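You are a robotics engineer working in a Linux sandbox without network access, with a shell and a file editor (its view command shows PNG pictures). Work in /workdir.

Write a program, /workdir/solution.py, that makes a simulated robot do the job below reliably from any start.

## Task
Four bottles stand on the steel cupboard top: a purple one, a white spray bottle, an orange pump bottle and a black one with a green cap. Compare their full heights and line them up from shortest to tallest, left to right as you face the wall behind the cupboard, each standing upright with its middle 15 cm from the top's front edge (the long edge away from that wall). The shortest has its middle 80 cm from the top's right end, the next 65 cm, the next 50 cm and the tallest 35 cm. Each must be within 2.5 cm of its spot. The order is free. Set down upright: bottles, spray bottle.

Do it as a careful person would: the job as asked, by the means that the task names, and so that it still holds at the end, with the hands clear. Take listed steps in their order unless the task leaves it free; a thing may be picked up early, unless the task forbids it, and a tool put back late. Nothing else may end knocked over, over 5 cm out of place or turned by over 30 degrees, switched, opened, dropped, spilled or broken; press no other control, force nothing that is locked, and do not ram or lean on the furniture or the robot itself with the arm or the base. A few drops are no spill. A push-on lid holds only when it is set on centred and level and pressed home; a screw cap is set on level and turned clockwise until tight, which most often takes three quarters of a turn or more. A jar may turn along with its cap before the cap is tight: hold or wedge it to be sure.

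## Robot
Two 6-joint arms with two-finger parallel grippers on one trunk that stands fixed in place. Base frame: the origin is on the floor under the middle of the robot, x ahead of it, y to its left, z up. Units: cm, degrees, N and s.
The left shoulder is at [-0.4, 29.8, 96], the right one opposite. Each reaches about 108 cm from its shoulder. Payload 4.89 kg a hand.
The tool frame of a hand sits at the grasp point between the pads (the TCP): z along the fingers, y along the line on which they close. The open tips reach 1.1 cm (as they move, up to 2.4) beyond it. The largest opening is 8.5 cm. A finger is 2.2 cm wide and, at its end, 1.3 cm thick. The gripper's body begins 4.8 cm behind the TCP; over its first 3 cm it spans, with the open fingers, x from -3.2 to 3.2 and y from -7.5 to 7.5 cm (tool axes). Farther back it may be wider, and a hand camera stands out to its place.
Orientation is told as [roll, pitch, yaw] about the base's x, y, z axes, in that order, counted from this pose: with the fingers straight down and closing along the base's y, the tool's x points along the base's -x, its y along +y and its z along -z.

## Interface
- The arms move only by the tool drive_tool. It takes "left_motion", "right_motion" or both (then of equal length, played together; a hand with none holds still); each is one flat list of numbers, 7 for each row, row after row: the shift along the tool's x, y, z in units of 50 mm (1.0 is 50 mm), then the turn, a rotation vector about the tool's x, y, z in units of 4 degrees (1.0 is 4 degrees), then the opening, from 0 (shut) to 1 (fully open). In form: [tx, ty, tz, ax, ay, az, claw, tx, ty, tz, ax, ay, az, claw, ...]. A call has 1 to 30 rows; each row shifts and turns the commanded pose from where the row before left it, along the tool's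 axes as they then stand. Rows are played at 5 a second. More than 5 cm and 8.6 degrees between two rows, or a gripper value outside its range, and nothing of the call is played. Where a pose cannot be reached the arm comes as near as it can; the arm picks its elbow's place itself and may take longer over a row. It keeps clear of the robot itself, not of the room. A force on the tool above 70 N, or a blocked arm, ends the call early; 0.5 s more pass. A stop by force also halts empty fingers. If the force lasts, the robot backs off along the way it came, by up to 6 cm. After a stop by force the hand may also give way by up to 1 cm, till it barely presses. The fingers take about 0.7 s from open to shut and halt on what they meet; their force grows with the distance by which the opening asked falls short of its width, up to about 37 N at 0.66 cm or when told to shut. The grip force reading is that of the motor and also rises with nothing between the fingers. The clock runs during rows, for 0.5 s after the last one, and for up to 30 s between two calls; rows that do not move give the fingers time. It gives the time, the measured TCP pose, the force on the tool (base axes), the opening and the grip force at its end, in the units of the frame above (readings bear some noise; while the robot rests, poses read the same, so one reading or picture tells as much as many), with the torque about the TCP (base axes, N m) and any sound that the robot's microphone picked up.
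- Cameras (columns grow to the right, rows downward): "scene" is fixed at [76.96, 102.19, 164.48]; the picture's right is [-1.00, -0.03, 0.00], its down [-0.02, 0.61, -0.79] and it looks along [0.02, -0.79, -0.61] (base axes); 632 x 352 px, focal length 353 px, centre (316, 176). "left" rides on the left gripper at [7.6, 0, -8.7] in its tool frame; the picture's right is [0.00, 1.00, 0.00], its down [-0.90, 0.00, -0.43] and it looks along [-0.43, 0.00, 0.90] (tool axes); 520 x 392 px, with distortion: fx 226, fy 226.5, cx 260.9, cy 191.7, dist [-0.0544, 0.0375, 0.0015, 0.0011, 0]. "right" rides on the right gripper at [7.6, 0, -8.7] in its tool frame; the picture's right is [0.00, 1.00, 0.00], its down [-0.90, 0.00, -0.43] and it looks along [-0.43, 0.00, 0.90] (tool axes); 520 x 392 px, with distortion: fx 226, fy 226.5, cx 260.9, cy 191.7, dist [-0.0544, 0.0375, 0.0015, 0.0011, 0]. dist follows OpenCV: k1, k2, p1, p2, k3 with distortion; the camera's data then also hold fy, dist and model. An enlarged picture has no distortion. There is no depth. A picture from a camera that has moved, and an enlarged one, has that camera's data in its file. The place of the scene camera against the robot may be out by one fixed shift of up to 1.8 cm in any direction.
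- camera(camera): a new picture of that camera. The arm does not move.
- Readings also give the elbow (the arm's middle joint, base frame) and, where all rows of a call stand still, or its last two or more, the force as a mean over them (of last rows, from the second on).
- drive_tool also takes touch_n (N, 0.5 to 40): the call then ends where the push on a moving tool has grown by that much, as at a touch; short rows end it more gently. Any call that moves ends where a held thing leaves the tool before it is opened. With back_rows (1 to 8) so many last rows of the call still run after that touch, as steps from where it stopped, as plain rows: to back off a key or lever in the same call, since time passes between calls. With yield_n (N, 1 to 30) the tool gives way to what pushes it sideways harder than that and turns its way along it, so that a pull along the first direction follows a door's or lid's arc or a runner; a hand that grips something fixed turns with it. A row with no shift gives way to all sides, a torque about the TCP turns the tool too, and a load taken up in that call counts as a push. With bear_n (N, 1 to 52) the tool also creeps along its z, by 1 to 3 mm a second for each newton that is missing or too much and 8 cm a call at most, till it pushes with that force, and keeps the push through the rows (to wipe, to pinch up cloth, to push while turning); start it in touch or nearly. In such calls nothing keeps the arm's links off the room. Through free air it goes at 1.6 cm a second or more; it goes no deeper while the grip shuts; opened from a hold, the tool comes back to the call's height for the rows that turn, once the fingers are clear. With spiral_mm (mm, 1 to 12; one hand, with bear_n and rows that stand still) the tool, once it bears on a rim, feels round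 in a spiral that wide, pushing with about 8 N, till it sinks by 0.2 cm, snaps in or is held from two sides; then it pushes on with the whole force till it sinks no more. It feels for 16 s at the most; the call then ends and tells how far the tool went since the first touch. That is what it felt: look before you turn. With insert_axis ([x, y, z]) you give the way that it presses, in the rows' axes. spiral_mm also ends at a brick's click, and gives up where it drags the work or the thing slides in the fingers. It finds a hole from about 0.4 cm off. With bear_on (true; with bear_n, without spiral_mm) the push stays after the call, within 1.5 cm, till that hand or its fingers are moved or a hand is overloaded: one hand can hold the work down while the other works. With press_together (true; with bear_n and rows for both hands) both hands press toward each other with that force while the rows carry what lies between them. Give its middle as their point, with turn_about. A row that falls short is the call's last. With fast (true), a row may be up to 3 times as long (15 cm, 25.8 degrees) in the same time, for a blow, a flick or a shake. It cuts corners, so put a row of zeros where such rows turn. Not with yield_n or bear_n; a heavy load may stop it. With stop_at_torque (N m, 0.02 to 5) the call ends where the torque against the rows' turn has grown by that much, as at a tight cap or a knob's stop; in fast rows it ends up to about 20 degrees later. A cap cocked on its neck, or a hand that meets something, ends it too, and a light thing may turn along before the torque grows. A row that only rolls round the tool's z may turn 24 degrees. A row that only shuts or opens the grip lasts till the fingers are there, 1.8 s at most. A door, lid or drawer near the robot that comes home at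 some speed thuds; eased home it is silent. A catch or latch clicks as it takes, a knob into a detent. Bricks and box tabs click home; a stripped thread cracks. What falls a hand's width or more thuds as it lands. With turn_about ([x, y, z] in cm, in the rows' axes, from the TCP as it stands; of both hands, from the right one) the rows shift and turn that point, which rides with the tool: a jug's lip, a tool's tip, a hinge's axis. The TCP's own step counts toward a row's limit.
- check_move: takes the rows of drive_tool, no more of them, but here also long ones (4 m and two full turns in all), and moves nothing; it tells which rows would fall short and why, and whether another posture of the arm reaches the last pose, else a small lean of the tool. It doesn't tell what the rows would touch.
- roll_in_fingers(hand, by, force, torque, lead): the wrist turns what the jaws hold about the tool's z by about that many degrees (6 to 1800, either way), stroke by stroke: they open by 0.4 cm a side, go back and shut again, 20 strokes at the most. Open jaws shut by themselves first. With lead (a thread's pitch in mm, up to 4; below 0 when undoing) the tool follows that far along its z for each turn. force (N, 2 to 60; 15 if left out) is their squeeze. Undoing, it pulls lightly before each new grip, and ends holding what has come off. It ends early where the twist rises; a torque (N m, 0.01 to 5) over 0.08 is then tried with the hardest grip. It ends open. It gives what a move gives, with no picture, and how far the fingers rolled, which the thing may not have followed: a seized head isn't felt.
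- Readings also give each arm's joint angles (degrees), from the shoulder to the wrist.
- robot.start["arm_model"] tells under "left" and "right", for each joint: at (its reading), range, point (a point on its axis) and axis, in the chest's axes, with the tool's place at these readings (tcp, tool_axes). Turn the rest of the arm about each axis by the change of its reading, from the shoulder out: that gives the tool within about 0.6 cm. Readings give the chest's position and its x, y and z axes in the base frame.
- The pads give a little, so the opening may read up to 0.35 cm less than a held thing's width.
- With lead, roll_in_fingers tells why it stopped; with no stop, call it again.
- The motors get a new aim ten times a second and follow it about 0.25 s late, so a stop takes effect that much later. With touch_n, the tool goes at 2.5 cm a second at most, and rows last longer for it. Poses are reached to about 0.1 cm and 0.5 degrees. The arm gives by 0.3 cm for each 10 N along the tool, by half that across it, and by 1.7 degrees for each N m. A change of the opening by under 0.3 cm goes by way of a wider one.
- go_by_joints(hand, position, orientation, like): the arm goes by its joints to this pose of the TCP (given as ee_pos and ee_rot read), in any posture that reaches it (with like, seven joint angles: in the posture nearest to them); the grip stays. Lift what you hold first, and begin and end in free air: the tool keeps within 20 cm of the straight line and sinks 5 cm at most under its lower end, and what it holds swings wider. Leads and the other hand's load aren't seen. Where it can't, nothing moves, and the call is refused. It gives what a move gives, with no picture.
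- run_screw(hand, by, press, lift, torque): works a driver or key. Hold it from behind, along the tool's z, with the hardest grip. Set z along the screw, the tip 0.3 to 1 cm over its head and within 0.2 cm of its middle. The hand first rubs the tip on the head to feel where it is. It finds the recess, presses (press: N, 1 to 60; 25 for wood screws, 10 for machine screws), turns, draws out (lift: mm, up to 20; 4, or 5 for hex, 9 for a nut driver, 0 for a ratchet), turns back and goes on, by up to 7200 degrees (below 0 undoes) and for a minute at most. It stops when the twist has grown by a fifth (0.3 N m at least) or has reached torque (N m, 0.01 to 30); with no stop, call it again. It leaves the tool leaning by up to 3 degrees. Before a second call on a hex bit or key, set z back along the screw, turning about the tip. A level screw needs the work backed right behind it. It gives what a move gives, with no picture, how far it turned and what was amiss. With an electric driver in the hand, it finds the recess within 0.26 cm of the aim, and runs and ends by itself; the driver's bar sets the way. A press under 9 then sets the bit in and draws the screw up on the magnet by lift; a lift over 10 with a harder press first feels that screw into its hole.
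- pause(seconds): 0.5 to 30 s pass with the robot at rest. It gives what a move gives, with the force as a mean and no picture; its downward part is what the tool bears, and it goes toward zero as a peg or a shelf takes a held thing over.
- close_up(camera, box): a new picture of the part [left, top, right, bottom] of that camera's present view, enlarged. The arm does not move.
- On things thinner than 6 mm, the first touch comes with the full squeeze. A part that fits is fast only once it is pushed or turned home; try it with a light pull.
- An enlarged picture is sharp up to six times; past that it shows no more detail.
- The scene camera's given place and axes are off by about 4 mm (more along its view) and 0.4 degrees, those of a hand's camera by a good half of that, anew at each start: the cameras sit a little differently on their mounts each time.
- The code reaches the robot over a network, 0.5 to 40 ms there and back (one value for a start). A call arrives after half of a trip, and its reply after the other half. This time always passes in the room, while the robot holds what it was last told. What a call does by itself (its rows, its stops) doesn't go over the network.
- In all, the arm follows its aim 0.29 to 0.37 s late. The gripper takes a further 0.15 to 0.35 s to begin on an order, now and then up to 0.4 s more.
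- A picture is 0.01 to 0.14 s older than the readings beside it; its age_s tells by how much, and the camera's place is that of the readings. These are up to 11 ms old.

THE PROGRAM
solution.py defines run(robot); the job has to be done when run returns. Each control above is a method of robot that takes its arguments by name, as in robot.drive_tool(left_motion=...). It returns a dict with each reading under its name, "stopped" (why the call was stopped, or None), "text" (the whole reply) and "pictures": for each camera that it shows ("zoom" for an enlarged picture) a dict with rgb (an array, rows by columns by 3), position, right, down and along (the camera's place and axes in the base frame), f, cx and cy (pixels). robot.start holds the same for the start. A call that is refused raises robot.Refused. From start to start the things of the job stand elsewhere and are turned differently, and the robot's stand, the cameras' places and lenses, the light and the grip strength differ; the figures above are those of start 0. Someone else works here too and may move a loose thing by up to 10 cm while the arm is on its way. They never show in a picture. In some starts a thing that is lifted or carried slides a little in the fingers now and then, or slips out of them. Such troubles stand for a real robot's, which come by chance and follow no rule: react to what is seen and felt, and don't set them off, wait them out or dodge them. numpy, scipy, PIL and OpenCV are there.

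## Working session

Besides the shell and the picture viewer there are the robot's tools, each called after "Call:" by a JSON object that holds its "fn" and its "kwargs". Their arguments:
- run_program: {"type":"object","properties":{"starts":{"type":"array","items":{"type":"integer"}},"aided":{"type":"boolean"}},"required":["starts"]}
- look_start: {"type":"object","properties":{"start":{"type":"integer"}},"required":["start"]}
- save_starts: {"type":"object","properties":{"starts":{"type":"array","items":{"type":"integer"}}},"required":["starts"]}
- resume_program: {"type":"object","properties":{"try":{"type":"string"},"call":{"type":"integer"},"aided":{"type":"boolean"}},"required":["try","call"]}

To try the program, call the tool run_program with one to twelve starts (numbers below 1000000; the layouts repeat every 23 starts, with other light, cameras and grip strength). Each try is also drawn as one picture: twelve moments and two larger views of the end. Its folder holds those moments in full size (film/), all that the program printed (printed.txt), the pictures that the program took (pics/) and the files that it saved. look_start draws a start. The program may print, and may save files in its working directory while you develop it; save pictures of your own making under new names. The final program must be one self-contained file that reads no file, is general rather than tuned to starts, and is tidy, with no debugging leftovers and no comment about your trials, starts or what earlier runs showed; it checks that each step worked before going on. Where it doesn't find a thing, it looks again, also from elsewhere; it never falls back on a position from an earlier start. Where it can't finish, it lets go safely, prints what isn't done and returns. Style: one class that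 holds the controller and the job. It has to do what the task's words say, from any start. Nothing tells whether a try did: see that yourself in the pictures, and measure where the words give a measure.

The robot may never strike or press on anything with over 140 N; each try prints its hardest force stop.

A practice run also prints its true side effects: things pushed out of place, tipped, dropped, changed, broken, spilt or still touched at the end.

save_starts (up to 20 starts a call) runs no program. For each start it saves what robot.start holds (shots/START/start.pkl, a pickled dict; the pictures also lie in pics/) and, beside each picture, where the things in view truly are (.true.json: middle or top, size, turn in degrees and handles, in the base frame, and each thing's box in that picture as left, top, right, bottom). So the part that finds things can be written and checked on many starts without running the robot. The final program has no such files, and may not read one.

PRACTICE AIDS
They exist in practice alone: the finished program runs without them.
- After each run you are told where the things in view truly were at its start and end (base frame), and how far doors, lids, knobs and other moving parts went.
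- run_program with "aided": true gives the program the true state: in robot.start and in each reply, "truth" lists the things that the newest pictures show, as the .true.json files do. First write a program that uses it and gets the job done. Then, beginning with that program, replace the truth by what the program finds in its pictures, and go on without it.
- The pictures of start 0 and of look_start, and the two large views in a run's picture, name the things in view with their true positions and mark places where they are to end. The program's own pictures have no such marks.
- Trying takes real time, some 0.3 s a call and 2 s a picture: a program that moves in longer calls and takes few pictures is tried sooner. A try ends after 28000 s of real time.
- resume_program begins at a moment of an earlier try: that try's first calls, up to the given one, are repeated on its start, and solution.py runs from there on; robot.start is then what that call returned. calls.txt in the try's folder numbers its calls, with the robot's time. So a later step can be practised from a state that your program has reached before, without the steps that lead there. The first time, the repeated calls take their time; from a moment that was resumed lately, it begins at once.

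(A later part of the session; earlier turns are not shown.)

```bash
cd /workdir && ls src && wc -l src/* && cat src/a_head.py src/b_move.py src/c_arm.py
```

```text
a_head.py
b_move.py
c_arm.py
d_plan.py
dev_common.py
dev_job1.py
dev_job2.py
e_see.py
exp_drop.py
   85 src/a_head.py
   91 src/b_move.py
   95 src/c_arm.py
  187 src/d_plan.py
   75 src/dev_common.py
   98 src/dev_job1.py
  103 src/dev_job2.py
  197 src/e_see.py
   55 src/exp_drop.py
  986 total
"""Line up four bottles on the cupboard top, from shortest to tallest.

Lengths are in cm and angles in degrees, in the base frame.
A hand's pose is (x, y, z, tilt, yaw, gap): the fingers point tilt below the horizon and close sideways.
A thing's place is (x, y, yaw); at yaw 0 its broad side faces the robot and its nozzle points right.
"""
import heapq
import itertools

import cv2
import numpy as np
from scipy import ndimage, sparse
from scipy.sparse.csgraph import dijkstra
from scipy.spatial.transform import Rotation

SPOTS_FROM_RIGHT = (80.0, 65.0, 50.0, 35.0)
SPOT_FROM_FRONT = 15.0
LIP = 0.7  # the front edge is rounded: its line of light lies this far inside

SIDE = {"left": 1.0, "right": -1.0}
OPEN = 8.5
LIFT = 3.5
TRAVEL_HEIGHT = 40.0
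GRID = 3.0
YAWS = np.arange(-50.0, 51.0, 10.0)

# Where a hand camera that sits exactly in its place sees the open fingertips: depth of their
# inner corners, and (down, depth) of their near edges.
TIP_DEPTH = 12.25
TIP_EDGE = (1.82, 11.7)

# Colours against the grey of wall and top, in log chroma: hue from, hue to, least saturation.
HUES = dict(purple=(10, 65, 0.30), wood=(-62, -22, 0.12), orange=(-86, -52, 0.45),
            lime=(-126, -86, 0.42), green=(-178, -126, 0.30))
COLOURS = [*HUES, "dark", "white"]

# parts: (colour, offset along the broad axis, squareness, rings (height, half depth, half width) from the foot up).
# labels: (colour, from height, to height, half width), one over the other, on the first part.
# hull: upright prisms (height, from, to, radius) round a stretch of the broad axis, for keeping clear.
# grips: tilt of the hand -> height of the TCP.  width: between the shut fingers.
# gap, dip: opening on the way in, and how much lower the fingers pass (under a trigger).
# nozzle: the angles between hand and nozzle at which the bottle can be gripped.
THINGS = {
    "purple": dict(
        parts=[("purple", 0.0, 3.0, [(0, 2.2, 3.7), (1, 2.3, 3.9), (3, 2.2, 3.6), (9, 2.2, 3.6), (17.5, 2.3, 3.9),
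                                     (18.4, 2.15, 3.7), (19.2, 1.8, 2.6), (19.9, 1.3, 1.3)]),
               ("wood", 0.0, 2.0, [(19.9, 1.78, 1.78), (23.3, 1.55, 1.55), (23.3, 0, 0)])],
        labels=[("white", 3.8, 14.5, 2.8)],
        hull=[(19.5, -1.8, 1.8, 2.3), (23.4, 0.0, 0.0, 1.8)],
        grips={32: 21.5, 45: 21.8, 58: 22.1, 20: 21.3}, width=3.5, gap=7.5, dip=0.0, nozzle=(0, 180)),
    "black": dict(
        parts=[("dark", 0.0, 2.0, [(0, 3.4, 3.4), (0.5, 3.7, 3.7), (12, 3.7, 3.7), (13, 3.5, 3.5), (14, 3.15, 3.15),
                                   (15, 2.5, 2.5), (16, 1.65, 1.65), (17, 1.1, 1.1), (17.4, 1.1, 1.1)]),
               ("green", 0.0, 2.0, [(17.4, 1.55, 1.55), (19.4, 1.55, 1.55), (19.4, 0, 0)])],
        labels=[("lime", 4.6, 11.15, 3.8)],
        hull=[(15.5, 0.0, 0.0, 3.7), (19.5, 0.0, 0.0, 2.0)],
        grips={32: 18.3, 45: 18.6, 58: 18.9, 20: 18.1}, width=3.1, gap=7.5, dip=0.0, nozzle=(0, 180)),
    "spray": dict(
        parts=[("white", 0.0, 2.6, [(0, 2.7, 4.9), (0.5, 2.9, 5.1), (9.5, 2.9, 5.1), (12, 2.7, 4.5), (14, 2.2, 3.3),
                                    (16, 1.7, 2.3), (18, 1.35, 1.4), (18.5, 1.3, 1.3), (20.8, 1.3, 1.3)]),
               ("green", 0.0, 2.0, [(20.8, 1.6, 1.6), (22.7, 1.6, 1.6), (22.7, 1.0, 1.0), (23.9, 1.0, 1.0)]),
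               ("white", -0.6, 4.0, [(24, 1.2, 3.9), (26.8, 1.2, 3.5), (26.8, 0, 0)]),
               ("white", 2.9, 4.0, [(23, 1.0, 0.8), (24, 1.2, 1.0)]),
               ("green", -5.0, 4.0, [(24.8, 0.7, 0.6), (26.4, 0.7, 0.6), (26.4, 0, 0)]),
               ("green", -3.95, 2.0, [(19.8, 0.6, 0.4), (24.4, 0.6, 0.55)])],
        labels=[("green", 1.2, 8.45, 4.55), ("white", 1.3, 7.6, 4.2)],
        hull=[(14.5, -2.4, 2.4, 2.9), (27.1, -4.2, 2.6, 1.6)],
        grips={3: 18.8, 12: 18.9, 22: 19.1}, width=2.8, gap=6.4, dip=1.1, nozzle=(59, 106)),
    "pump": dict(
        parts=[("orange", 0.0, 2.9, [(0, 2.3, 3.6), (0.4, 2.5, 3.85), (7, 2.5, 3.85), (8, 2.3, 3.5), (9, 1.9, 2.6),
                                     (10, 1.45, 1.6), (10.6, 1.2, 1.2), (11.6, 1.2, 1.2)]),
               ("white", 0.0, 2.0, [(11.6, 1.55, 1.55), (13.2, 1.55, 1.55), (13.3, 0.4, 0.4), (15.3, 0.4, 0.4)]),
               ("white", -1.4, 3.0, [(15.3, 0.8, 2.5), (16.5, 0.8, 2.5), (16.5, 0, 0)])],
        labels=[("white", 1.15, 5.95, 3.5)],
        hull=[(9.5, -1.4, 1.4, 2.6), (16.6, -2.8, 0.0, 1.6)],
        grips={38: 5.0}, width=7.8, gap=OPEN, dip=0.0, nozzle=(55, 125)),
    "sponge": dict(
        parts=[("orange", 0.0, 6.0, [(0, 5.5, 3.5), (2.2, 5.5, 3.5)]),
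               ("green", 0.0, 6.0, [(2.2, 5.5, 3.5), (3, 5.5, 3.5), (3, 0, 0)])],
        labels=[],
        hull=[(3.5, 0.0, 0.0, 6.5)]),
}
BOTTLES = [name for name, thing in THINGS.items() if "grips" in thing]




class BottleRow:
    """The controller and the job."""

    def __init__(self, robot):
        self.robot = robot
        self.state = dict(robot.start)
        self.links = {hand: self.read_links(hand) for hand in SIDE}
        self.aim, self.pose = {}, {}
        for hand in SIDE:
            self.take_measured_pose(hand, OPEN)
        self.top = robot.start["chest position"][2] - 6.0
        self.corner = self.inward = self.leftward = self.length = None
        self.places, self.goals, self.cache, self.barred = {}, {}, {}, set()

    # ---------------------------------------------------------------- moving

    def call(self, control, **arguments):
        reply = getattr(self.robot, control)(**arguments)
        self.state.update(reply)
        return reply

    def measured(self, hand):
        turn = Rotation.from_euler("xyz", self.state[hand + "_ee_rot"], degrees=True)
        return np.array(self.state[hand + "_ee_pos"], float), turn.as_matrix() * [-1.0, 1.0, -1.0]

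    def take_measured_pose(self, hand, gap):
        position, axes = self.aim[hand] = self.measured(hand)
        yaw = np.arctan2(-axes[0, 1], axes[1, 1])
        tilt = np.arctan2(-axes[2, 2], axes[0, 2] * np.cos(yaw) + axes[1, 2] * np.sin(yaw))
        self.pose[hand] = np.array([*position, np.degrees(tilt), np.degrees(yaw), gap])

    def rows(self, hand, poses):
        """The rows that lead from the commanded pose through the poses."""
        position, axes = self.aim[hand]
        rows = []
        for pose, to in zip(poses, self.tool_axes(poses)):
            turn = Rotation.from_matrix(axes.T @ to).as_rotvec(degrees=True)
            rows += [*((pose[:3] - position) @ axes / 5.0), *(turn / 4.0), np.clip(pose[5] / OPEN, 0.0, 1.0)]
            position, axes = pose[:3], to
        return {hand + "_motion": [float(value) for value in rows]}

    def move(self, hand, goal, step=3.5, **options):
        """Go straight to a pose, easing in and out, by at most step cm a row. True if it got there."""
        start = self.pose[hand]
        way = goal - start
        if np.abs(way).max() < 0.02:
            return True
        count = int(max(np.linalg.norm(way[:3]) / step, np.linalg.norm(way[3:5]) / min(6.5, 2.5 * step))) + 3
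        speeds = np.minimum(np.minimum(np.arange(1, count + 1), np.arange(count, 0, -1)), 2.0)
        poses = start + np.outer(np.cumsum(speeds) / speeds.sum(), way)
        for part in np.array_split(poses, -(-count // 30)):
            reply = self.call("drive_tool", **self.rows(hand, part), **options)
            self.pose[hand], self.aim[hand] = part[-1], (part[-1, :3], self.tool_axes(part[-1]))
            position = self.measured(hand)[0]
            if reply["stopped"] and "row's line" in reply["stopped"]:
                share = (position - start[:3]) @ way[:3] / max(way[:3] @ way[:3], 1e-9)
                self.pose[hand] = start + share * way
                self.aim[hand] = (self.pose[hand][:3], self.tool_axes(self.pose[hand]))
                return False
            if reply["stopped"] or np.linalg.norm(position - part[-1, :3]) > 1.2:
                self.take_measured_pose(hand, part[-1, 5])
                return False
        self.trim_aim(hand)
        return True

    def trim_aim(self, hand):
        """Rows are relative, so keep our copy of the commanded pose from drifting off the readings."""
        (position, axes), (real_position, real_axes) = self.aim[hand], self.measured(hand)
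        turn = Rotation.from_matrix(axes.T @ real_axes) ** 0.35
        self.aim[hand] = (position + 0.35 * (real_position - position), axes @ turn.as_matrix())

    def set_gap(self, hand, gap):
        self.pose[hand] = np.append(self.pose[hand][:5], gap)
        reply = self.call("drive_tool", **{hand + "_motion": [0.0] * 6 + [gap / OPEN]})
        if reply["stopped"]:
            self.take_measured_pose(hand, gap)

    def shifted(self, hand, up=0.0, back=0.0, gap=None):
        pose = self.pose[hand].copy()
        pose[:3] += [0.0, 0.0, up] - back * self.tool_axes(pose)[:, 2]
        pose[5] = pose[5] if gap is None else gap
        return pose

    def survey_pose(self, hand):
        return np.array([46.0, 22.0 * SIDE[hand], self.top + TRAVEL_HEIGHT, 48.0, 0.0, OPEN])

    def rest_pose(self, hand):
        return np.array([50.0, 52.0 * SIDE[hand], self.top + TRAVEL_HEIGHT + 4, 48.0, -28.0 * SIDE[hand], OPEN])

    # ---------------------------------------------------------------- the arm's body

    @staticmethod
    def tool_axes(poses):
        """The tool's x, y and z, as columns, for one pose or many."""
        tilt, yaw = np.radians(poses[..., 3]), np.radians(poses[..., 4])
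        z = np.stack([np.cos(tilt) * np.cos(yaw), np.cos(tilt) * np.sin(yaw), -np.sin(tilt)], -1)
        y = np.stack([-np.sin(yaw), np.cos(yaw), np.zeros_like(yaw)], -1)
        return np.stack([np.cross(y, z), y, z], -1)

    def read_links(self, hand):
        """The shoulder's place and the links' lengths, from the robot's model of itself."""
        model = self.robot.start["arm_model"][hand]
        point, axis = np.array(model["point"]), np.array(model["axis"])

        def apart(a, b, about):
            return np.linalg.norm(np.cross(point[b] - point[a], axis[about]))

        return dict(shoulder=point[0] + self.robot.start["chest position"],
                    upper=apart(1, 3, 1), fore=apart(3, 4, 1), wrist=apart(5, 6, 6),
                    offset=abs((point[5] - point[0]) @ axis[1]),
                    tool=abs((model["tcp"] - point[5]) @ axis[6]))

    def arm_balls(self, hand, poses):
        """Balls (centres, radii) that cover hand and arm, and how much reach is to spare, at each pose."""
        links, axes = self.links[hand], self.tool_axes(poses)
        tcp, z = poses[:, :3], axes[:, :, 2]
        wrist = tcp - links["tool"] * z
        out = wrist - links["shoulder"]
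        lean = np.arcsin(np.minimum(links["offset"] / np.hypot(out[:, 0], out[:, 1]), 1.0))
        swing = np.arctan2(out[:, 1], out[:, 0]) + SIDE[hand] * lean
        ahead = np.stack([np.cos(swing), np.sin(swing), np.zeros_like(swing)], -1)
        across = np.cross([0.0, 0.0, 1.0], ahead)
        up = np.cross(z, across)
        bend = np.linalg.norm(up, axis=1)
        up /= bend[:, None] + 1e-9
        knuckle = wrist - links["wrist"] * up
        outward = SIDE[hand] * across
        fore_end = knuckle + links["offset"] * outward
        far = np.sum((fore_end - links["shoulder"]) * ahead, 1)
        high = fore_end[:, 2] - links["shoulder"][2]
        span = np.hypot(far, high)
        cosine = (span ** 2 + links["upper"] ** 2 - links["fore"] ** 2) / (2 * span * links["upper"])
        rise = (np.arctan2(high, far) + np.arccos(np.clip(cosine, -1, 1)))[:, None]
        elbow = links["shoulder"] + links["upper"] * (np.cos(rise) * ahead + np.sin(rise) * [0.0, 0.0, 1.0])
        spare = np.min([links["upper"] + links["fore"] - 0.5 - np.hypot(far, high + LIFT), span - 24.0,
                        far - 12.0, 30.0 * (bend - 0.5)], 0)

        balls = [(tcp + axes @ at, radius) for at, radius in (
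            ((0, 0, -7.5), 3.9), ((0, 0, -11.5), 4.1), ((0, 0, -15.5), 4.2), ((0, 0, -20), 4.4),
            ((7.9, 0, -9.6), 2.4), ((5.5, 0, -11.5), 1.8), ((-4.5, 0, -9.5), 2.8))]
        half = poses[:, 5:6] / 2
        for way in (axes[:, :, 1], -axes[:, :, 1]):
            balls += [(tcp + (half + 0.6) * way + 0.9 * z, 1.4), (tcp + (half + 0.9) * way - 1.4 * z, 1.6),
                      (tcp + (0.8 * half + 2.2) * way - 3.8 * z, 2.2), (tcp + 4.8 * way - 7.0 * z, 2.6)]
        balls += [(wrist, 4.8), (wrist - 2.5 * z, 4.5), ((wrist + knuckle) / 2, 4.4), (knuckle, 4.8),
                  (knuckle - 2.5 * up, 4.5), (fore_end + 2.5 * outward, 4.5), (elbow, 6.5)]
        balls += [(knuckle + (fore_end - knuckle) * part, 4.5) for part in (0.33, 0.66, 1.0)]
        balls += [(fore_end + (elbow - fore_end) * part, 4.6) for part in np.arange(1, 8) / 8]
        centres = np.stack([centre for centre, _ in balls], 1).astype(np.float32)
        return centres, np.float32([radius for _, radius in balls]), spare

    def distance(self, centres, radii, name, place):
        """For each set of balls, its least distance from a thing that stands at the place."""
        cos, sin = float(np.cos(np.radians(place[2]))), float(np.sin(np.radians(place[2])))
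        x, y = centres[..., 0] - float(place[0]), centres[..., 1] - float(place[1])
        deep, broad = cos * x + sin * y, cos * y - sin * x
        least = np.inf
        for height, start, end, radius in THINGS[name]["hull"]:
            beside = np.hypot(deep, broad - np.clip(broad, start, end)) - radius
            above = centres[..., 2] - float(self.top + height)
            gap = np.where(above > 0, np.hypot(np.maximum(beside, 0), above), beside)
            least = np.minimum(least, (gap - radii).min(-1))
        return least

    def body(self, hand, poses, load=None):
        """The balls of the arm and of its load (name, yaw in the hand), and their room to move in."""
        centres, radii, spare = self.arm_balls(hand, poses)
        over_top = self.from_front(centres) > -radii
        floor = np.where(over_top, centres[..., 2] - radii - self.top + 1.5, np.inf).min(1)
        other_arm = np.where(centres[..., 0] < 60, SIDE[hand] * centres[..., 1] + 42 - radii, np.inf).min(1)
        room = np.where(spare > 0, np.min([floor, other_arm, 2.5 + spare], 0), -1.0)
        if load:
            _, start, end, radius = THINGS[load[0]]["hull"][0]
            yaw = np.radians(poses[:, 4] + load[1])
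            broad = np.stack([-np.sin(yaw), np.cos(yaw)], -1)
            foot = np.full((len(poses), 3, 3), self.top, np.float32)
            foot[..., :2] = poses[:, None, :2] + np.array([start, 0, end])[:, None] * broad[:, None]
            centres, radii = np.concatenate([centres, foot], 1), np.append(radii, np.float32([radius] * 3))
        return centres, radii, room

    def clearance(self, hand, poses, others, load=None):
        centres, radii, room = self.body(hand, poses, load)
        return np.min([room] + [self.distance(centres, radii, *other) for other in others.items()], 0)
```

```bash
cd /workdir && cat src/d_plan.py
```

```text
    # ---------------------------------------------------------------- planning

    def from_front(self, points):
        return (points[..., :2] - self.corner) @ self.inward

    def from_right(self, points):
        return (points[..., :2] - self.corner) @ self.leftward

    def spot(self, from_right, from_front=SPOT_FROM_FRONT):
        x, y = self.corner + from_right * self.leftward + from_front * self.inward
        return x, y, 0.0

    @staticmethod
    def sample(path, step=1.5):
        """Poses along a path of poses, evenly spaced within each leg."""
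        poses = [path[0][None]]
        for a, b in zip(path, path[1:]):
            count = int(max(np.linalg.norm((b - a)[:3]), 0.4 * np.abs(b - a)[3:5].max()) / step) + 1
            poses.append(np.linspace(a, b, count + 1)[1:])
        return np.concatenate(poses)

    @staticmethod
    def risk(clearance):
        """The cost, for each cm of way, of passing something this closely."""
        return np.where(clearance > 0.2, 1.5 * np.maximum(4.0 - clearance, 0) ** 2 / np.maximum(clearance, 0.2), 1e4)

    def grip_pose(self, name, place, tilt, yaw, gap=None):
        thing = THINGS[name]
        return np.array([place[0], place[1], self.top + thing["grips"][tilt], tilt, yaw,
                         thing["width"] if gap is None else gap])

    def way_in(self, hand, name, place, tilt, yaw, run_up):
        """From the survey pose across at a safe height, down, and along the fingers to the bottle's neck."""
        entry = self.grip_pose(name, place, tilt, yaw, THINGS[name]["gap"])
        entry[2] -= THINGS[name]["dip"]
        standoff = entry.copy()
        standoff[:3] -= run_up * self.tool_axes(entry)[:, 2]
        above = standoff.copy()
        above[2] = max(above[2], self.top + TRAVEL_HEIGHT)
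        return [self.survey_pose(hand), above, standoff, entry]

    def best_way_in(self, hand, name, place, tilt, yaw, others):
        """(cost, run-up) of the cheapest way in. A long run-up keeps the bottle in the hand camera's view."""
        ways = []
        for run_up, extra in ((22.0, 0.0), (15.0, 5.0), (9.0, 25.0)):
            key = (hand, name, place, tilt, yaw, run_up)
            if key not in self.cache:
                self.cache[key] = self.body(hand, self.sample(self.way_in(*key), 2.0))
            clearance = self.cached_clearance(key, others)
            ways.append((extra + 2.0 * self.risk(clearance).sum(), run_up))
            if ways[-1][0] < extra + 5:
                break
        return min(ways)

    def cached_clearance(self, key, others):
        centres, radii, room = self.cache[key]
        for other in others.items():
            if (key, other) not in self.cache:
                self.cache[key, other] = self.distance(centres, radii, *other)
        return np.min([room] + [self.cache[key, other] for other in others.items()], 0)

    def grid(self, name, place):
        """Nodes (x, y, yaw) over the top through the bottle's place, and the steps between neighbours."""
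        key = ("grid", name, place)
        if key not in self.cache:
            here = np.array(place[:2])
            deep, along = self.from_front(here), self.from_right(here)
            rows = np.arange(min(0, np.ceil((6 - deep) / GRID)), max(0, (42 - deep) // GRID) + 1)
            columns = np.arange(min(0, np.ceil((7 - along) / GRID)), max(0, (self.length - 7 - along) // GRID) + 1)
            row, column, yaw = np.meshgrid(rows, columns, YAWS, indexing="ij")
            points = here + GRID * (row[..., None] * self.inward + column[..., None] * self.leftward)
            index = np.arange(row.size).reshape(row.shape)
            pairs = [(index[:-1], index[1:]), (index[:, :-1], index[:, 1:]), (index[..., :-1], index[..., 1:]),
                     (index[:-1, :-1], index[1:, 1:]), (index[:-1, 1:], index[1:, :-1])]
            lengths = [GRID, GRID, 2.0, GRID * 2 ** 0.5, GRID * 2 ** 0.5]
            self.cache[key] = (np.column_stack([points.reshape(-1, 2), yaw.ravel()]),
                               np.concatenate([a.ravel() for a, _ in pairs]),
                               np.concatenate([b.ravel() for _, b in pairs]),
                               np.concatenate([np.full(a.size, n) for (a, _), n in zip(pairs, lengths)]))
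        return self.cache[key]

    def carry_ways(self, hand, name, place, tilt, yaw, others):
        """The cheapest low carry from the bottle's place to every node: (poses, costs, predecessors)."""
        nodes, a, b, lengths = self.grid(name, place)
        poses = np.tile(self.grip_pose(name, place, tilt, yaw), (len(nodes), 1))
        poses[:, [0, 1, 4]] = nodes
        key = ("carry", hand, name, place, tilt, yaw)
        if key not in self.cache:
            self.cache[key] = self.body(hand, poses, (name, place[2] - yaw))
        rate = 1.0 + self.risk(self.cached_clearance(key, others))
        graph = sparse.csr_matrix((lengths * (rate[a] + rate[b]) / 2, (a, b)), (len(nodes), len(nodes)))
        first = np.abs(nodes - [place[0], place[1], yaw]).sum(1).argmin()
        return (poses, *dijkstra(graph, directed=False, indices=first, return_predecessors=True))

    def best_move(self, name, places, target):
        """The cheapest choice of hand, grip and carry that takes a bottle to the target, or None."""
        place, thing = places[name], THINGS[name]
        others = {other: at for other, at in places.items() if other != name}
        options = []
        for hand, (rank, tilt) in itertools.product(SIDE, enumerate(thing["grips"])):
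            for yaw in YAWS:
                nozzle = abs((place[2] - 90 - yaw + 180) % 360 - 180)
                if thing["nozzle"][0] <= nozzle <= thing["nozzle"][1] and (name, hand, tilt, yaw) not in self.barred:
                    cost, run_up = self.best_way_in(hand, name, place, tilt, yaw, others)
                    options.append((cost + (30.0 if thing["dip"] else 6.0) * rank + 0.3 * abs(yaw), hand, tilt, yaw, run_up))
        straight = np.hypot(target[0] - place[0], target[1] - place[1])
        best = dict(cost=3000.0)
        for cost_in, hand, tilt, yaw, run_up in sorted(options):
            if cost_in + straight >= best["cost"]:
                break
            endings = []
            for end_yaw in YAWS:
                cost, run_out = self.best_way_in(hand, name, target, tilt, end_yaw, others)
                turn = abs(end_yaw - yaw)
                endings.append((cost_in + cost + 0.5 * turn + 3.0 * max(turn - 20, 0), end_yaw, run_out))
            if min(endings)[0] + straight >= best["cost"]:
                continue
            poses, costs, before = self.carry_ways(hand, name, place, tilt, yaw, others)
            for cost, end_yaw, run_out in endings:
                node = np.abs(poses[:, [0, 1, 4]] - [target[0], target[1], end_yaw]).sum(1).argmin()
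                end = self.grip_pose(name, target, tilt, end_yaw)
                cost += costs[node]
                if cost < best["cost"]:
                    cost += 5.0 * self.risk(self.clearance(hand, end[None], others, (name, place[2] - yaw)))[0]
                if cost < best["cost"]:
                    way = []
                    while node >= 0:
                        way.insert(0, poses[node])
                        node = before[node]
                    best = dict(cost=cost, name=name, hand=hand, tilt=tilt, yaw=yaw, run_up=run_up,
                                target=target, run_out=run_out, carry=way + [end])
        return best if "name" in best else None

    def plan(self, pending):
        """The cheapest series of moves that takes the pending bottles to their spots.

        A bottle that is in the way may first be set aside. If no series does it all, the one that gets farthest.
        """
        self.cache = {}
        asides = [self.spot(along, deep) for along, deep in (
            (12.0, 15.0), (self.length - 12.0, 15.0), (20.0, 33.0), (self.length / 2, 36.0), (self.length - 22.0, 30.0))]
        tick = itertools.count()
        queue = [(0.0, next(tick), 0.0, dict(self.places), tuple(pending), [], None)]
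        seen, farthest = set(), (len(pending), [])
        while queue and len(seen) < 60:
            _, _, cost, places, left, moves, step = heapq.heappop(queue)
            if step:
                name, target = step
                move = self.best_move(name, places, target)
                if move:
                    if target == self.goals[name]:
                        left = tuple(other for other in left if other != name)
                    cost += move["cost"] + (0.0 if name not in left else 150.0)
                    heapq.heappush(queue, (cost + 90.0 * len(left), next(tick), cost,
                                           {**places, name: target}, left, moves + [move], None))
                continue
            if not left:
                return moves
            if tuple(sorted(places.items())) in seen:
                continue
            seen.add(tuple(sorted(places.items())))
            if len(left) < farthest[0]:
                farthest = (len(left), moves)
            for name in left:
                targets = [(self.goals[name], -60.0)]
                if places[name] == self.places[name]:
                    targets += [(aside, 250.0) for aside in asides]
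                for target, extra in targets:
                    heapq.heappush(queue, (cost + 90.0 * len(left) + extra, next(tick), cost,
                                           places, left, moves, (name, target)))
        return farthest[1]

    def straighten(self, hand, way, others, load):
        """Replace runs of grid steps by straight legs wherever that is no dearer."""
        def cost(path):
            poses = self.sample(path, 1.0)
            steps = np.diff(poses, axis=0)
            lengths = np.linalg.norm(steps[:, :2], axis=1) + 0.2 * np.abs(steps[:, 4])
            return lengths @ (1.0 + self.risk(self.clearance(hand, poses[1:], others, load)))

        path, i = [way[0]], 0
        while i < len(way) - 1:
            i = next(j for j in range(len(way) - 1, i, -1)
                     if j == i + 1 or cost([way[i], way[j]]) <= cost(way[i:j + 1]) + 0.5)
            path.append(way[i])
        return path
```

```bash
cd /workdir && cat src/e_see.py
```

```text
    # ---------------------------------------------------------------- seeing

    @staticmethod
    def skin(name):
        """Points on a thing's skin, their normals (as long as the area each stands for) and their colours."""
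        def outline(angles, power):
            circle = np.column_stack([np.cos(angles), np.sin(angles)])
            return circle / np.linalg.norm(circle, power, axis=1, keepdims=True)

        thing, points, normals, colours = THINGS[name], [], [], []
        for part, (colour, offset, power, rings) in enumerate(thing["parts"]):
            for low, high in zip(np.array(rings), np.array(rings[1:])):
                count = int(9.0 * np.linalg.norm((high - low)[[0, 2]]) * (low + high)[1:].sum()) + 20
                step = (high - low) / count
                ring = low + np.outer(np.arange(count) + 0.5, step)
                angles = np.arange(count) * np.pi * (3 - 5 ** 0.5)
                rim = outline(angles, power)
                around = (outline(angles + 1e-4, power) - rim) * ring[:, 1:] * 2e4 * np.pi
                points.append(np.column_stack([rim * ring[:, 1:] + [0.0, offset], ring[:, 0]]))
                normals.append(np.cross(np.column_stack([around, np.zeros(count)]),
                                        np.column_stack([rim * step[1:], np.full(count, step[0])])))
                colours.append(np.full(count, COLOURS.index(colour)))
                for paint, start, end, half_width in thing["labels"] if part == 0 else ():
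                    _, y, z = points[-1].T
                    colours[-1][(z > start) & (z < end) & (np.abs(y) < half_width)] = COLOURS.index(paint)
        return [np.concatenate(values).astype(np.float32) for values in (points, normals, colours)]

    @staticmethod
    def pixels(view, points):
        """Columns and rows of points given in the camera's axes; far off the picture if not before it."""
        depth = np.maximum(points[..., 2], 0.1)
        x, y = np.clip(points[..., 0] / depth, -2, 2), np.clip(points[..., 1] / depth, -2, 2)
        k1, k2, p1, p2, k3 = map(float, view["dist"])
        r2 = x * x + y * y
        gain = 1 + r2 * (k1 + r2 * (k2 + r2 * k3))
        return (view["cx"] + view["f"] * (x * gain + 2 * p1 * x * y + p2 * (r2 + 2 * x * x)),
                view["cy"] + view["fy"] * (y * gain + 2 * p2 * x * y + p1 * (r2 + 2 * y * y)))

    def calibrate(self, hand, view):
        """Find how far the camera sits off its place from the open fingertips, seen against the wall."""
        grey = cv2.resize(view["rgb"].mean(-1), None, fx=4, fy=4)
        labels = cv2.connectedComponents(np.uint8(grey < 0.6 * np.median(grey)))[1]
        rows, columns = (np.array(np.nonzero(np.isin(labels, labels[-1][labels[-1] > 0]))) - 1.5) / 4
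        left, right = ((rows < view["cy"] + 0.39 * view["fy"]) & (way * (columns - view["cx"]) > 0) for way in (-1, 1))
        if left.any() and right.any():
            tips = np.array([[[columns[left].max(), rows[left].min()]], [[columns[right].min(), rows[right].min()]]])
            lens = np.array([[view["f"], 0, view["cx"]], [0, view["fy"], view["cy"]], [0, 0, 1]])
            x, y = cv2.undistortPoints(tips, lens, np.array(view["dist"]))[:, 0].T
            depth = OPEN / (x[1] - x[0])
            nearer = TIP_DEPTH - depth
            shift = np.array([-x.mean() * depth, TIP_EDGE[0] - y.mean() * (TIP_EDGE[1] - nearer), nearer])
            if np.abs(shift).max() < 1.0:
                self.mount[hand] = shift

    def look(self, hand):
        return self.interpret(hand, self.robot.camera(camera=hand)["pictures"][hand])

    def interpret(self, hand, picture):
        """A picture with a map for each colour: 1 where it shows, -1 on bare wall or top, 0 on other things."""
        def ramp(values, zero, one):
            return np.clip((values - zero) / (one - zero), 0, 1)

        view = dict(picture, axes=np.array([picture["right"], picture["down"], picture["along"]]))
        view["position"] = picture["position"] + self.mount[hand] @ view["axes"]
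        r, g, b = np.log(cv2.GaussianBlur(np.float32(picture["rgb"]), (0, 0), 0.7) + 8).transpose(2, 0, 1)
        red, blue, light = r - g, b - g, (r + g + b) / 3
        lit = light > np.percentile(light, 90) - 0.8
        cast = self.cast.setdefault(hand, (np.median(red[lit]), np.median(blue[lit])))
        red, blue, light = red - cast[0], blue - cast[1], light - np.median(light[lit])
        hue, saturation = np.degrees(np.arctan2(blue, red)), np.hypot(red, blue)
        shares = {colour: ramp(hue, start - 3, start + 3) * ramp(hue, end + 3, end - 3)
                  * ramp(saturation, 0.7 * least, 1.3 * least) for colour, (start, end, least) in HUES.items()}
        shares["wood"] *= 1 - shares["orange"]
        grey = np.maximum(1 - sum(shares.values()), 0)
        shares["dark"] = grey * ramp(light, -0.7, -1.1)
        shares["white"] = (grey - shares["dark"]) * ramp(blue - 0.6 * red + 0.05 * np.clip(light, -0.3, 0.3), 0.04, 0.085)
        bare = grey - shares["dark"] - shares["white"]
        shares["dark"] *= 0.3

        unhidden = np.ones(bare.shape, np.float32)
        for other in SIDE.keys() - {hand}:
            centres, radii, _ = self.arm_balls(other, self.pose[other][None])
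            centres = (centres[0] - view["position"]) @ view["axes"].T
            for column, row, centre, radius in zip(*self.pixels(view, centres), centres, radii):
                if centre[2] > 0.5 * np.linalg.norm(centre):
                    cv2.circle(unhidden, (int(column), int(row)), int(view["f"] * radius / centre[2]), 0.0, -1)
        maps = [np.pad((shares[colour] - bare) * unhidden, 2) for colour in COLOURS]
        view["maps"] = cv2.GaussianBlur(np.float32(np.vstack(maps)), (0, 0), 0.8)
        return view

    def posed(self, name, stances, view, every=1):
        """The skin's points and normals in the camera's axes, at each stance."""
        points, normals, _ = self.skins[name]
        turns = view["axes"] @ Rotation.from_euler("zxy", stances[:, 3:6], degrees=True).as_matrix()
        pivot = min(THINGS[name].get("grips", {0: 0.0}).values())
        feet = (stances[:, :3] + [0.0, 0.0, pivot] - view["position"]) @ view["axes"].T - pivot * turns[..., 2]
        stretch = np.column_stack([np.ones((len(stances), 2)), stances[:, 6]])[:, None]
        return (points[::every] @ np.float32(turns * stretch).transpose(0, 2, 1) + np.float32(feet[:, None]),
                normals[::every] @ np.float32(turns / stretch * stretch[..., 2:]).transpose(0, 2, 1))

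    def match(self, name, stances, views, every=1):
        """For each stance: the pixels that speak for it, those that speak against it, and all that it covers."""
        colours, tally = self.skins[name][2][::every], np.zeros((3, len(stances)))
        for view in views:
            seen, normals = self.posed(name, stances, view, every)
            facing = -np.einsum("spk,spk->sp", normals, seen)
            columns, rows = self.pixels(view, seen)
            height, width = view["rgb"].shape[:2]
            inside = (columns > -1) & (columns < width) & (rows > -1) & (rows < height) & (facing > 0)
            areas = inside * facing * (every * view["f"] ** 2) / np.maximum(seen[..., 2], 1.0) ** 3
            values = areas * cv2.remap(view["maps"], np.float32(columns + 2), np.float32(rows + 2 + colours * (height + 4)),
                                       cv2.INTER_LINEAR)
            tally += [np.maximum(values, 0).sum(1), np.maximum(-values, 0).sum(1), areas.sum(1)]
        return tally

    def standing(self, place):
        return np.array([place[0], place[1], self.top, place[2], 0.0, 0.0, 1.0])

    def refine(self, name, stance, views, spread):
        """The stance that the views bear out best, searched round the given one as widely as spread says."""
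        random, free = np.random.default_rng(0), np.flatnonzero(spread)
        mean, scatter = np.zeros(len(free)), np.eye(len(free))
        for turn in range(6 + 3 * len(free)):
            draws = random.multivariate_normal(mean, scatter, 40)
            stances = np.tile(stance, (len(draws), 1))
            stances[:, free] += draws * np.take(spread, free)
            pro, contra, _ = self.match(name, stances, views, 3 if turn < 3 else 1)
            best = draws[np.argsort(contra - pro)[:8]]
            scatter = 0.4 * scatter + 0.6 * (best - mean).T @ (best - mean) / len(best)
            mean = best.mean(0)
        stance = stance.copy()
        stance[free] += mean * np.take(spread, free)
        return stance

    def search(self, name, views, centre, reach):
        """The upright stance within reach (across, along the top) of the centre that the views bear out best."""
        across, along = np.meshgrid(*(np.arange(-way, way + 0.1, 1.5) for way in reach))
        stances = np.tile(self.standing((*centre[:2], 0.0)), (across.size, 1))
        stances[:, :2] += np.outer(across, self.inward) + np.outer(along, self.leftward)
        pro, contra, _ = self.match(name, stances, views, 19)
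        stance = self.refine(name, stances[np.argmax(pro - contra)], views, (1, 1, 0, 0, 0, 0, 0))
        if name != "black":
            stances = stance + np.outer(np.arange(-180, 180, 15), np.eye(7)[3])
            pro, contra, _ = self.match(name, stances, views)
            stance = self.refine(name, stances[np.argmax(pro - contra)], views, (0.5, 0.5, 0, 10, 0, 0, 0))
        return stance

    def account_for(self, name, stance, views):
        """Take the pixels that a thing explains out of the evidence for the others."""
        colours = self.skins[name][2]
        for view in views:
            seen = self.posed(name, stance[None], view)[0][0]
            for colour, layer in enumerate(np.split(view["maps"], len(COLOURS))):
                chosen = seen[(colours == colour) & (seen[:, 2] > 0.5 * np.linalg.norm(seen, axis=1))]
                if len(chosen) > 2:
                    rim = cv2.convexHull(np.int32(np.column_stack(self.pixels(view, chosen)) + 2.5))
                    covered = cv2.dilate(cv2.fillConvexPoly(np.zeros(layer.shape, np.uint8), rim, 1), None) > 0
                    layer[covered] = np.minimum(layer[covered], 0)

    def find_edges(self, pairs):
        """Find the top's front edge and its ends: lines that both views of a pair show at the top's height."""
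        cell, origin = 0.25, np.array([35.0, -100.0])
        cells = np.indices((280, 800)).transpose(1, 2, 0)
        plane = np.dstack([origin + cell * cells, np.full(cells.shape[:2], self.top)])

        def steps(view):
            columns, rows = map(np.float32, self.pixels(view, (plane - view["position"]) @ view["axes"].T))
            flat = cv2.remap(np.log(np.float32(view["rgb"]) + 8), columns, rows, cv2.INTER_LINEAR,
                             borderMode=cv2.BORDER_REPLICATE)
            flat += 3 * (flat - flat.mean(-1, keepdims=True))
            inside = (columns > 0) & (columns < view["rgb"].shape[1]) & (rows > 0) & (rows < view["rgb"].shape[0])
            return [inside * np.linalg.norm(ndimage.gaussian_filter(flat, blur, order), axis=-1)
                    for blur, order in (((1.5, 5, 0), (1, 0, 0)), ((5, 1.5, 0), (0, 1, 0)))]

        def lines(strength, angle, rows, axis):
            """How well a thin, unbroken line shows at each offset, with the plane turned by the angle."""
            band = cv2.warpAffine(strength, cv2.getRotationMatrix2D((400, 0), angle, 1), (800, 280))[rows]
            ridges = band - ndimage.minimum_filter1d(band, 21, 1 - axis)
            return np.sort(ridges, axis).take(range(band.shape[axis] * 3 // 4), axis).mean(axis)

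        def peak(profile):
            at = profile.argmax()
            return at, profile[at] > 1.5 * profile[np.abs(np.arange(len(profile)) - at) > 12].max()

        shared = np.max([np.minimum(steps(first), steps(second)) for first, second in pairs], 0)
        across, along = np.float32(ndimage.gaussian_filter(shared / (shared + 0.02), (0, 2, 1)))
        fronts = {angle: lines(across, angle, np.s_[:160, 200:600], 1) for angle in np.arange(-8, 8.1, 0.25)}
        angle = max(fronts, key=lambda angle: fronts[angle].max())
        front, clear = peak(fronts[angle])
        ends = lines(along, angle, np.s_[front + 4:front + 140], 0)
        (right, right_clear), (left, left_clear) = peak(ends[:320]), peak(ends[480:])
        self.inward = np.array([np.cos(np.radians(angle)), -np.sin(np.radians(angle))])
        self.leftward = np.array([-self.inward[1], self.inward[0]])
        self.corner = [origin[0], 0.0] + (cell * front - LIP) * self.inward + cell * (right - 400) * self.leftward
        self.length = cell * (left + 480 - right)
        self.dbg=(across,along,fronts[angle],ends)
        return clear and right_clear and left_clear
```

```bash
cd /workdir && cat src/dev_job2.py; cat harness.py
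```

```text
    # dev job on truth
    def look(self, cam, tag):
        rep=self.robot.camera(camera=cam); pic=dict(rep['pictures'][cam])
        self.update_truth(rep)
        ok,buf=cv2.imencode('.png',pic.pop('rgb'))
        self.log.append(dict(tag=tag,cam=cam,pic=pic,png=buf,truth=dict(self.T),seen=[t['name'] for t in rep['truth']],pose={h:self.pose[h].copy() for h in SIDE},gap={h:self.state[h+'_finger_gap'] for h in SIDE}))
    def update_truth(self,rep):
        for t in rep.get('truth',[]):
            old=self.T.get(t['name'])
            if old and t['name'] in NAMES and NAMES[t['name']]!=self.held and np.linalg.norm(np.subtract(old['centre'],t['centre']))>0.6:
                print('   !!! MOVED',t['name'],old['centre'],old['yaw'],'->',t['centre'],t['yaw'],t['tilt'],'at',self.state['time'],'hands',self.state['left_ee_pos'],self.state['right_ee_pos'])
            self.T[t['name']]=t
    def tr(self,name): return self.T[[k for k,v in NAMES.items() if v==name][0]]
    def true_place(self,name):
        t=self.tr(name); return (t['centre'][0],t['centre'][1],0. if name=='black' else t['yaw']-90.)
    def st(self,hand,name,tag):
        t=self.tr(name); s=self.state
        print(f"   {tag:8s} t={s['time']} tcp",s[hand+'_ee_pos'],'err',np.round(np.array(s[hand+'_ee_pos'])-self.pose[hand][:3],2),'F',s[hand+'_wrist_force'],'T',s[hand+'_torque'],'gap',s[hand+'_finger_gap'],s[hand+'_grasp_force'],'| rel',np.round(np.array(t['centre'][:2])-s[hand+'_ee_pos'][:2],1),'foot',t['foot_top_z'][0],'hang',round(s[hand+'_ee_pos'][2]-t['foot_top_z'][0],1),'tilt',t['tilt'],'yaw',t['yaw'],(s['stopped'] or '')[:75])
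    def survey(self):
        for h in SIDE: self.move(h,self.survey_pose(h))
        self.call('pause',seconds=0.5)
        for c in ('left','right'): self.look(c,'survey')
        if any(k not in self.T for k in NAMES): self.look('scene','survey')
        self.places={n:self.true_place(n) for n in BOTTLES}
    def fetch(self,m):
        name,hand,tilt,yaw=m['name'],m['hand'],m['tilt'],m['yaw']; th=THINGS[name]
        other='left' if hand=='right' else 'right'
        print('MOVE',name,hand,tilt,yaw,m['run_up'],np.round(m['target'],1))
        self.move(other,self.rest_pose(other))
        place=self.places[name]; others={k:v for k,v in self.places.items() if k!=name}
        way=self.way_in(hand,name,place,tilt,yaw,m['run_up'])
        def back(d):
            p=way[3].copy(); p[:3]-=d*self.tool_axes(p)[:,2]; return p
        for k,(p,step) in enumerate(((way[1],3.5),(way[2],3.),(back(min(12,m['run_up'])),2.5),(back(5.5),2.),(way[3],1.2))):
            self.move(hand,p,step); self.look(hand,f'in{k}:{name}')
            if k in (1,4): self.look(other,'rest')
            self.st(hand,name,f'in{k}')
            if any(np.hypot(*np.subtract(self.true_place(n),self.places[n])[:2])>0.6 for n in BOTTLES):
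                for q in way[:min(max(k,1),3)][::-1]: self.move(hand,q)
                return
        self.grip(hand,name,tilt)
        path=self.straighten(hand,m['carry'],others,(name,place[2]-yaw))
        ref=th['grips'][tilt]
        legs=list(self.sample(path,14.)); tries=0
        while legs and tries<8:
            q=legs[0].copy(); q[2]+=LIFT; q[5]=0
            if self.pose[hand][2]<q[2]-1:
                ok=self.move(hand,self.shifted(hand,up=q[2]-self.pose[hand][2]),0.8); tag='lift'
                if len(legs)>1 and tries==0: legs.pop(0)
            else:
                ok=self.move(hand,q,1.0,touch_n=2.0); tag='carry'
                if ok: legs.pop(0)
            self.look(hand,'carry:'+name); self.st(hand,name,tag)
            if len(legs)%3==1: self.look(other,'restcarry:'+name)
            t=self.tr(name); hang=self.state[hand+'_ee_pos'][2]-t['foot_top_z'][0]
            if hang<ref+1 and self.state[hand+'_finger_gap']>2 and t['tilt']<6: continue
            tries+=1
            print('   !!! SLID',name,round(hang-ref,1),'tilt',t['tilt'],self.state['stopped'])
            self.call('pause',seconds=1.); self.look(hand,'slid:'+name); self.look(other,'slid:'+name); self.st(hand,name,'slid')
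            if self.state[hand+'_finger_gap']>2 and self.tr(name)['foot_top_z'][0]>90.2: self.move(hand,self.shifted(hand,up=-LIFT),0.4,touch_n=2.0); self.look(hand,'landed:'+name); self.st(hand,name,'landed')
            self.set_gap(hand,3.9 if th['dip'] else th['gap']);  self.call('pause',seconds=.8); self.look(hand,'regrip:'+name); self.st(hand,name,'opened')
            if self.tr(name)['tilt']>30: print('   !!! FELL'); self.held=None; self.set_gap(hand,OPEN); self.move(hand,self.shifted(hand,up=20)); self.move(hand,self.survey_pose(hand)); return 'fell'
            if th['dip']:
                self.move(hand,self.shifted(hand,up=90+ref-self.pose[hand][2]),0.4); self.call('pause',seconds=.8); self.look(hand,'low:'+name); self.look(other,'low:'+name); self.st(hand,name,'lowered')
            g=self.grip_pose(name,self.true_place(name),tilt,self.pose[hand][4],self.pose[hand][5])
            h=g.copy(); h[2]=self.pose[hand][2]; self.move(hand,h,0.6)
            self.move(hand,g,0.5); self.set_gap(hand,0.); self.look(hand,'shut:'+name); self.st(hand,name,'reshut')
        self.move(hand,self.shifted(hand,up=-LIFT-1),0.4,touch_n=2.0); self.look(hand,'down:'+name); self.st(hand,name,'down')
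        if th['dip']:
            self.set_gap(hand,3.8); self.move(hand,self.shifted(hand,up=-0.5,gap=4.2),0.3); self.move(hand,self.shifted(hand,up=0.5-th['dip'],gap=th['gap']),0.3)
        else: self.set_gap(hand,th['gap'])
        self.look(hand,'open:'+name); self.held=None
        out=self.way_in(hand,name,m['target'],tilt,path[-1][4],m['run_out'])
        self.move(hand,out[2],2.); self.look(hand,'out:'+name); self.st(hand,name,'out'); self.move(hand,out[1]); self.move(hand,out[0])
    def grip(self,hand,name,tilt):
        th=THINGS[name]; self.held=name
        if th['dip']:
            self.move(hand,self.shifted(hand,up=th['dip']-0.6,gap=4.3),0.3); self.st(hand,name,'rise1')
            p=self.shifted(hand,gap=3.7); p[2]=self.top+th['grips'][tilt]; self.move(hand,p,0.3); self.st(hand,name,'rise2')
        self.set_gap(hand,0.); self.look(hand,'shut:'+name); self.st(hand,name,'shut')
    def run(self):
        self.T={}; self.log=[]; self.held=None; self.update_truth(self.robot.start)
        try:
            for h in SIDE:
                s=SIDE[h]
                self.move(h,self.shifted(h,up=135-self.pose[h][2]))
                for k,p in enumerate(([66,40*s,135,94,0,OPEN],[52,30*s,138,80,0,OPEN])):
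                    self.move(h,np.array(p,float)); self.call('pause',seconds=.5); self.look(h,f'edge{k}')
                self.move(h,self.survey_pose(h))
            top=self.T['steel cupboard top']['top']; self.corner=np.array([top[0]-30.2,top[1]-60]); self.inward=np.array([1.,0]); self.leftward=np.array([0,1.]); self.length=120.
            self.goals={n:self.spot(a) for n,a in zip(['pump','black','purple','spray'],SPOTS_FROM_RIGHT)}
            for i in range(9):
                self.survey()
                pending=[n for n in BOTTLES if np.hypot(*np.subtract(self.places[n],self.goals[n])[:2])>1.5]
                if not pending: print('DONE'); break
                moves=self.plan(pending)
                if not moves: print('NO PLAN'); break
                if self.fetch(moves[0])=='fell': self.survey(); break
        finally:
            print('SUMMARY',[(n,np.round(np.subtract(self.true_place(n),self.goals[n]),1).tolist(),self.tr(n)['tilt']) for n in BOTTLES]); print((' '*99+chr(10))*40)
            import pickle; pickle.dump(self.log,open('log.pkl','wb'))
NAMES={'hand wash bottle':'pump','black disinfectant bottle':'black','bathroom cleaner bottle':'purple','spray bottle':'spray'}
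def run(robot): BottleRow(robot).run()
import numpy as np, pickle, time, sys
from pdev import load, RUNS, tstate, NAMES
def build(parts=('a_head','b_move','c_arm','d_plan','e_see')):
    g={}; exec(compile('\n'.join(open(f'src/{p}.py').read() for p in parts),'sol','exec'),g); return g
class R: pass
def make(g,L=None):
    r=R(); r.start=pickle.load(open('shots/0/start.pkl','rb')); b=g['BottleRow'](r)
    b.mount={h:np.zeros(3) for h in g['SIDE']}; b.cast={}; b.skins={n:b.skin(n) for n in g['THINGS']}; b.top=90.
    if L:
        t=L[4]['truth']['steel cupboard top']['top']; b.corner=np.array([t[0]-30.2,t[1]-60]); b.inward=np.array([1.,0]); b.leftward=np.array([0,1.]); b.length=120.
        for c in ('left','right'):
            e=[e for e in L if e['tag']=='survey' and e['cam']==c][0]; b.calibrate(c,view(b,e))
    return b
def view(b,e):
    b.pose={h:p.copy() for h,p in e['pose'].items()}; return b.interpret(e['cam'],e['pic'])
```

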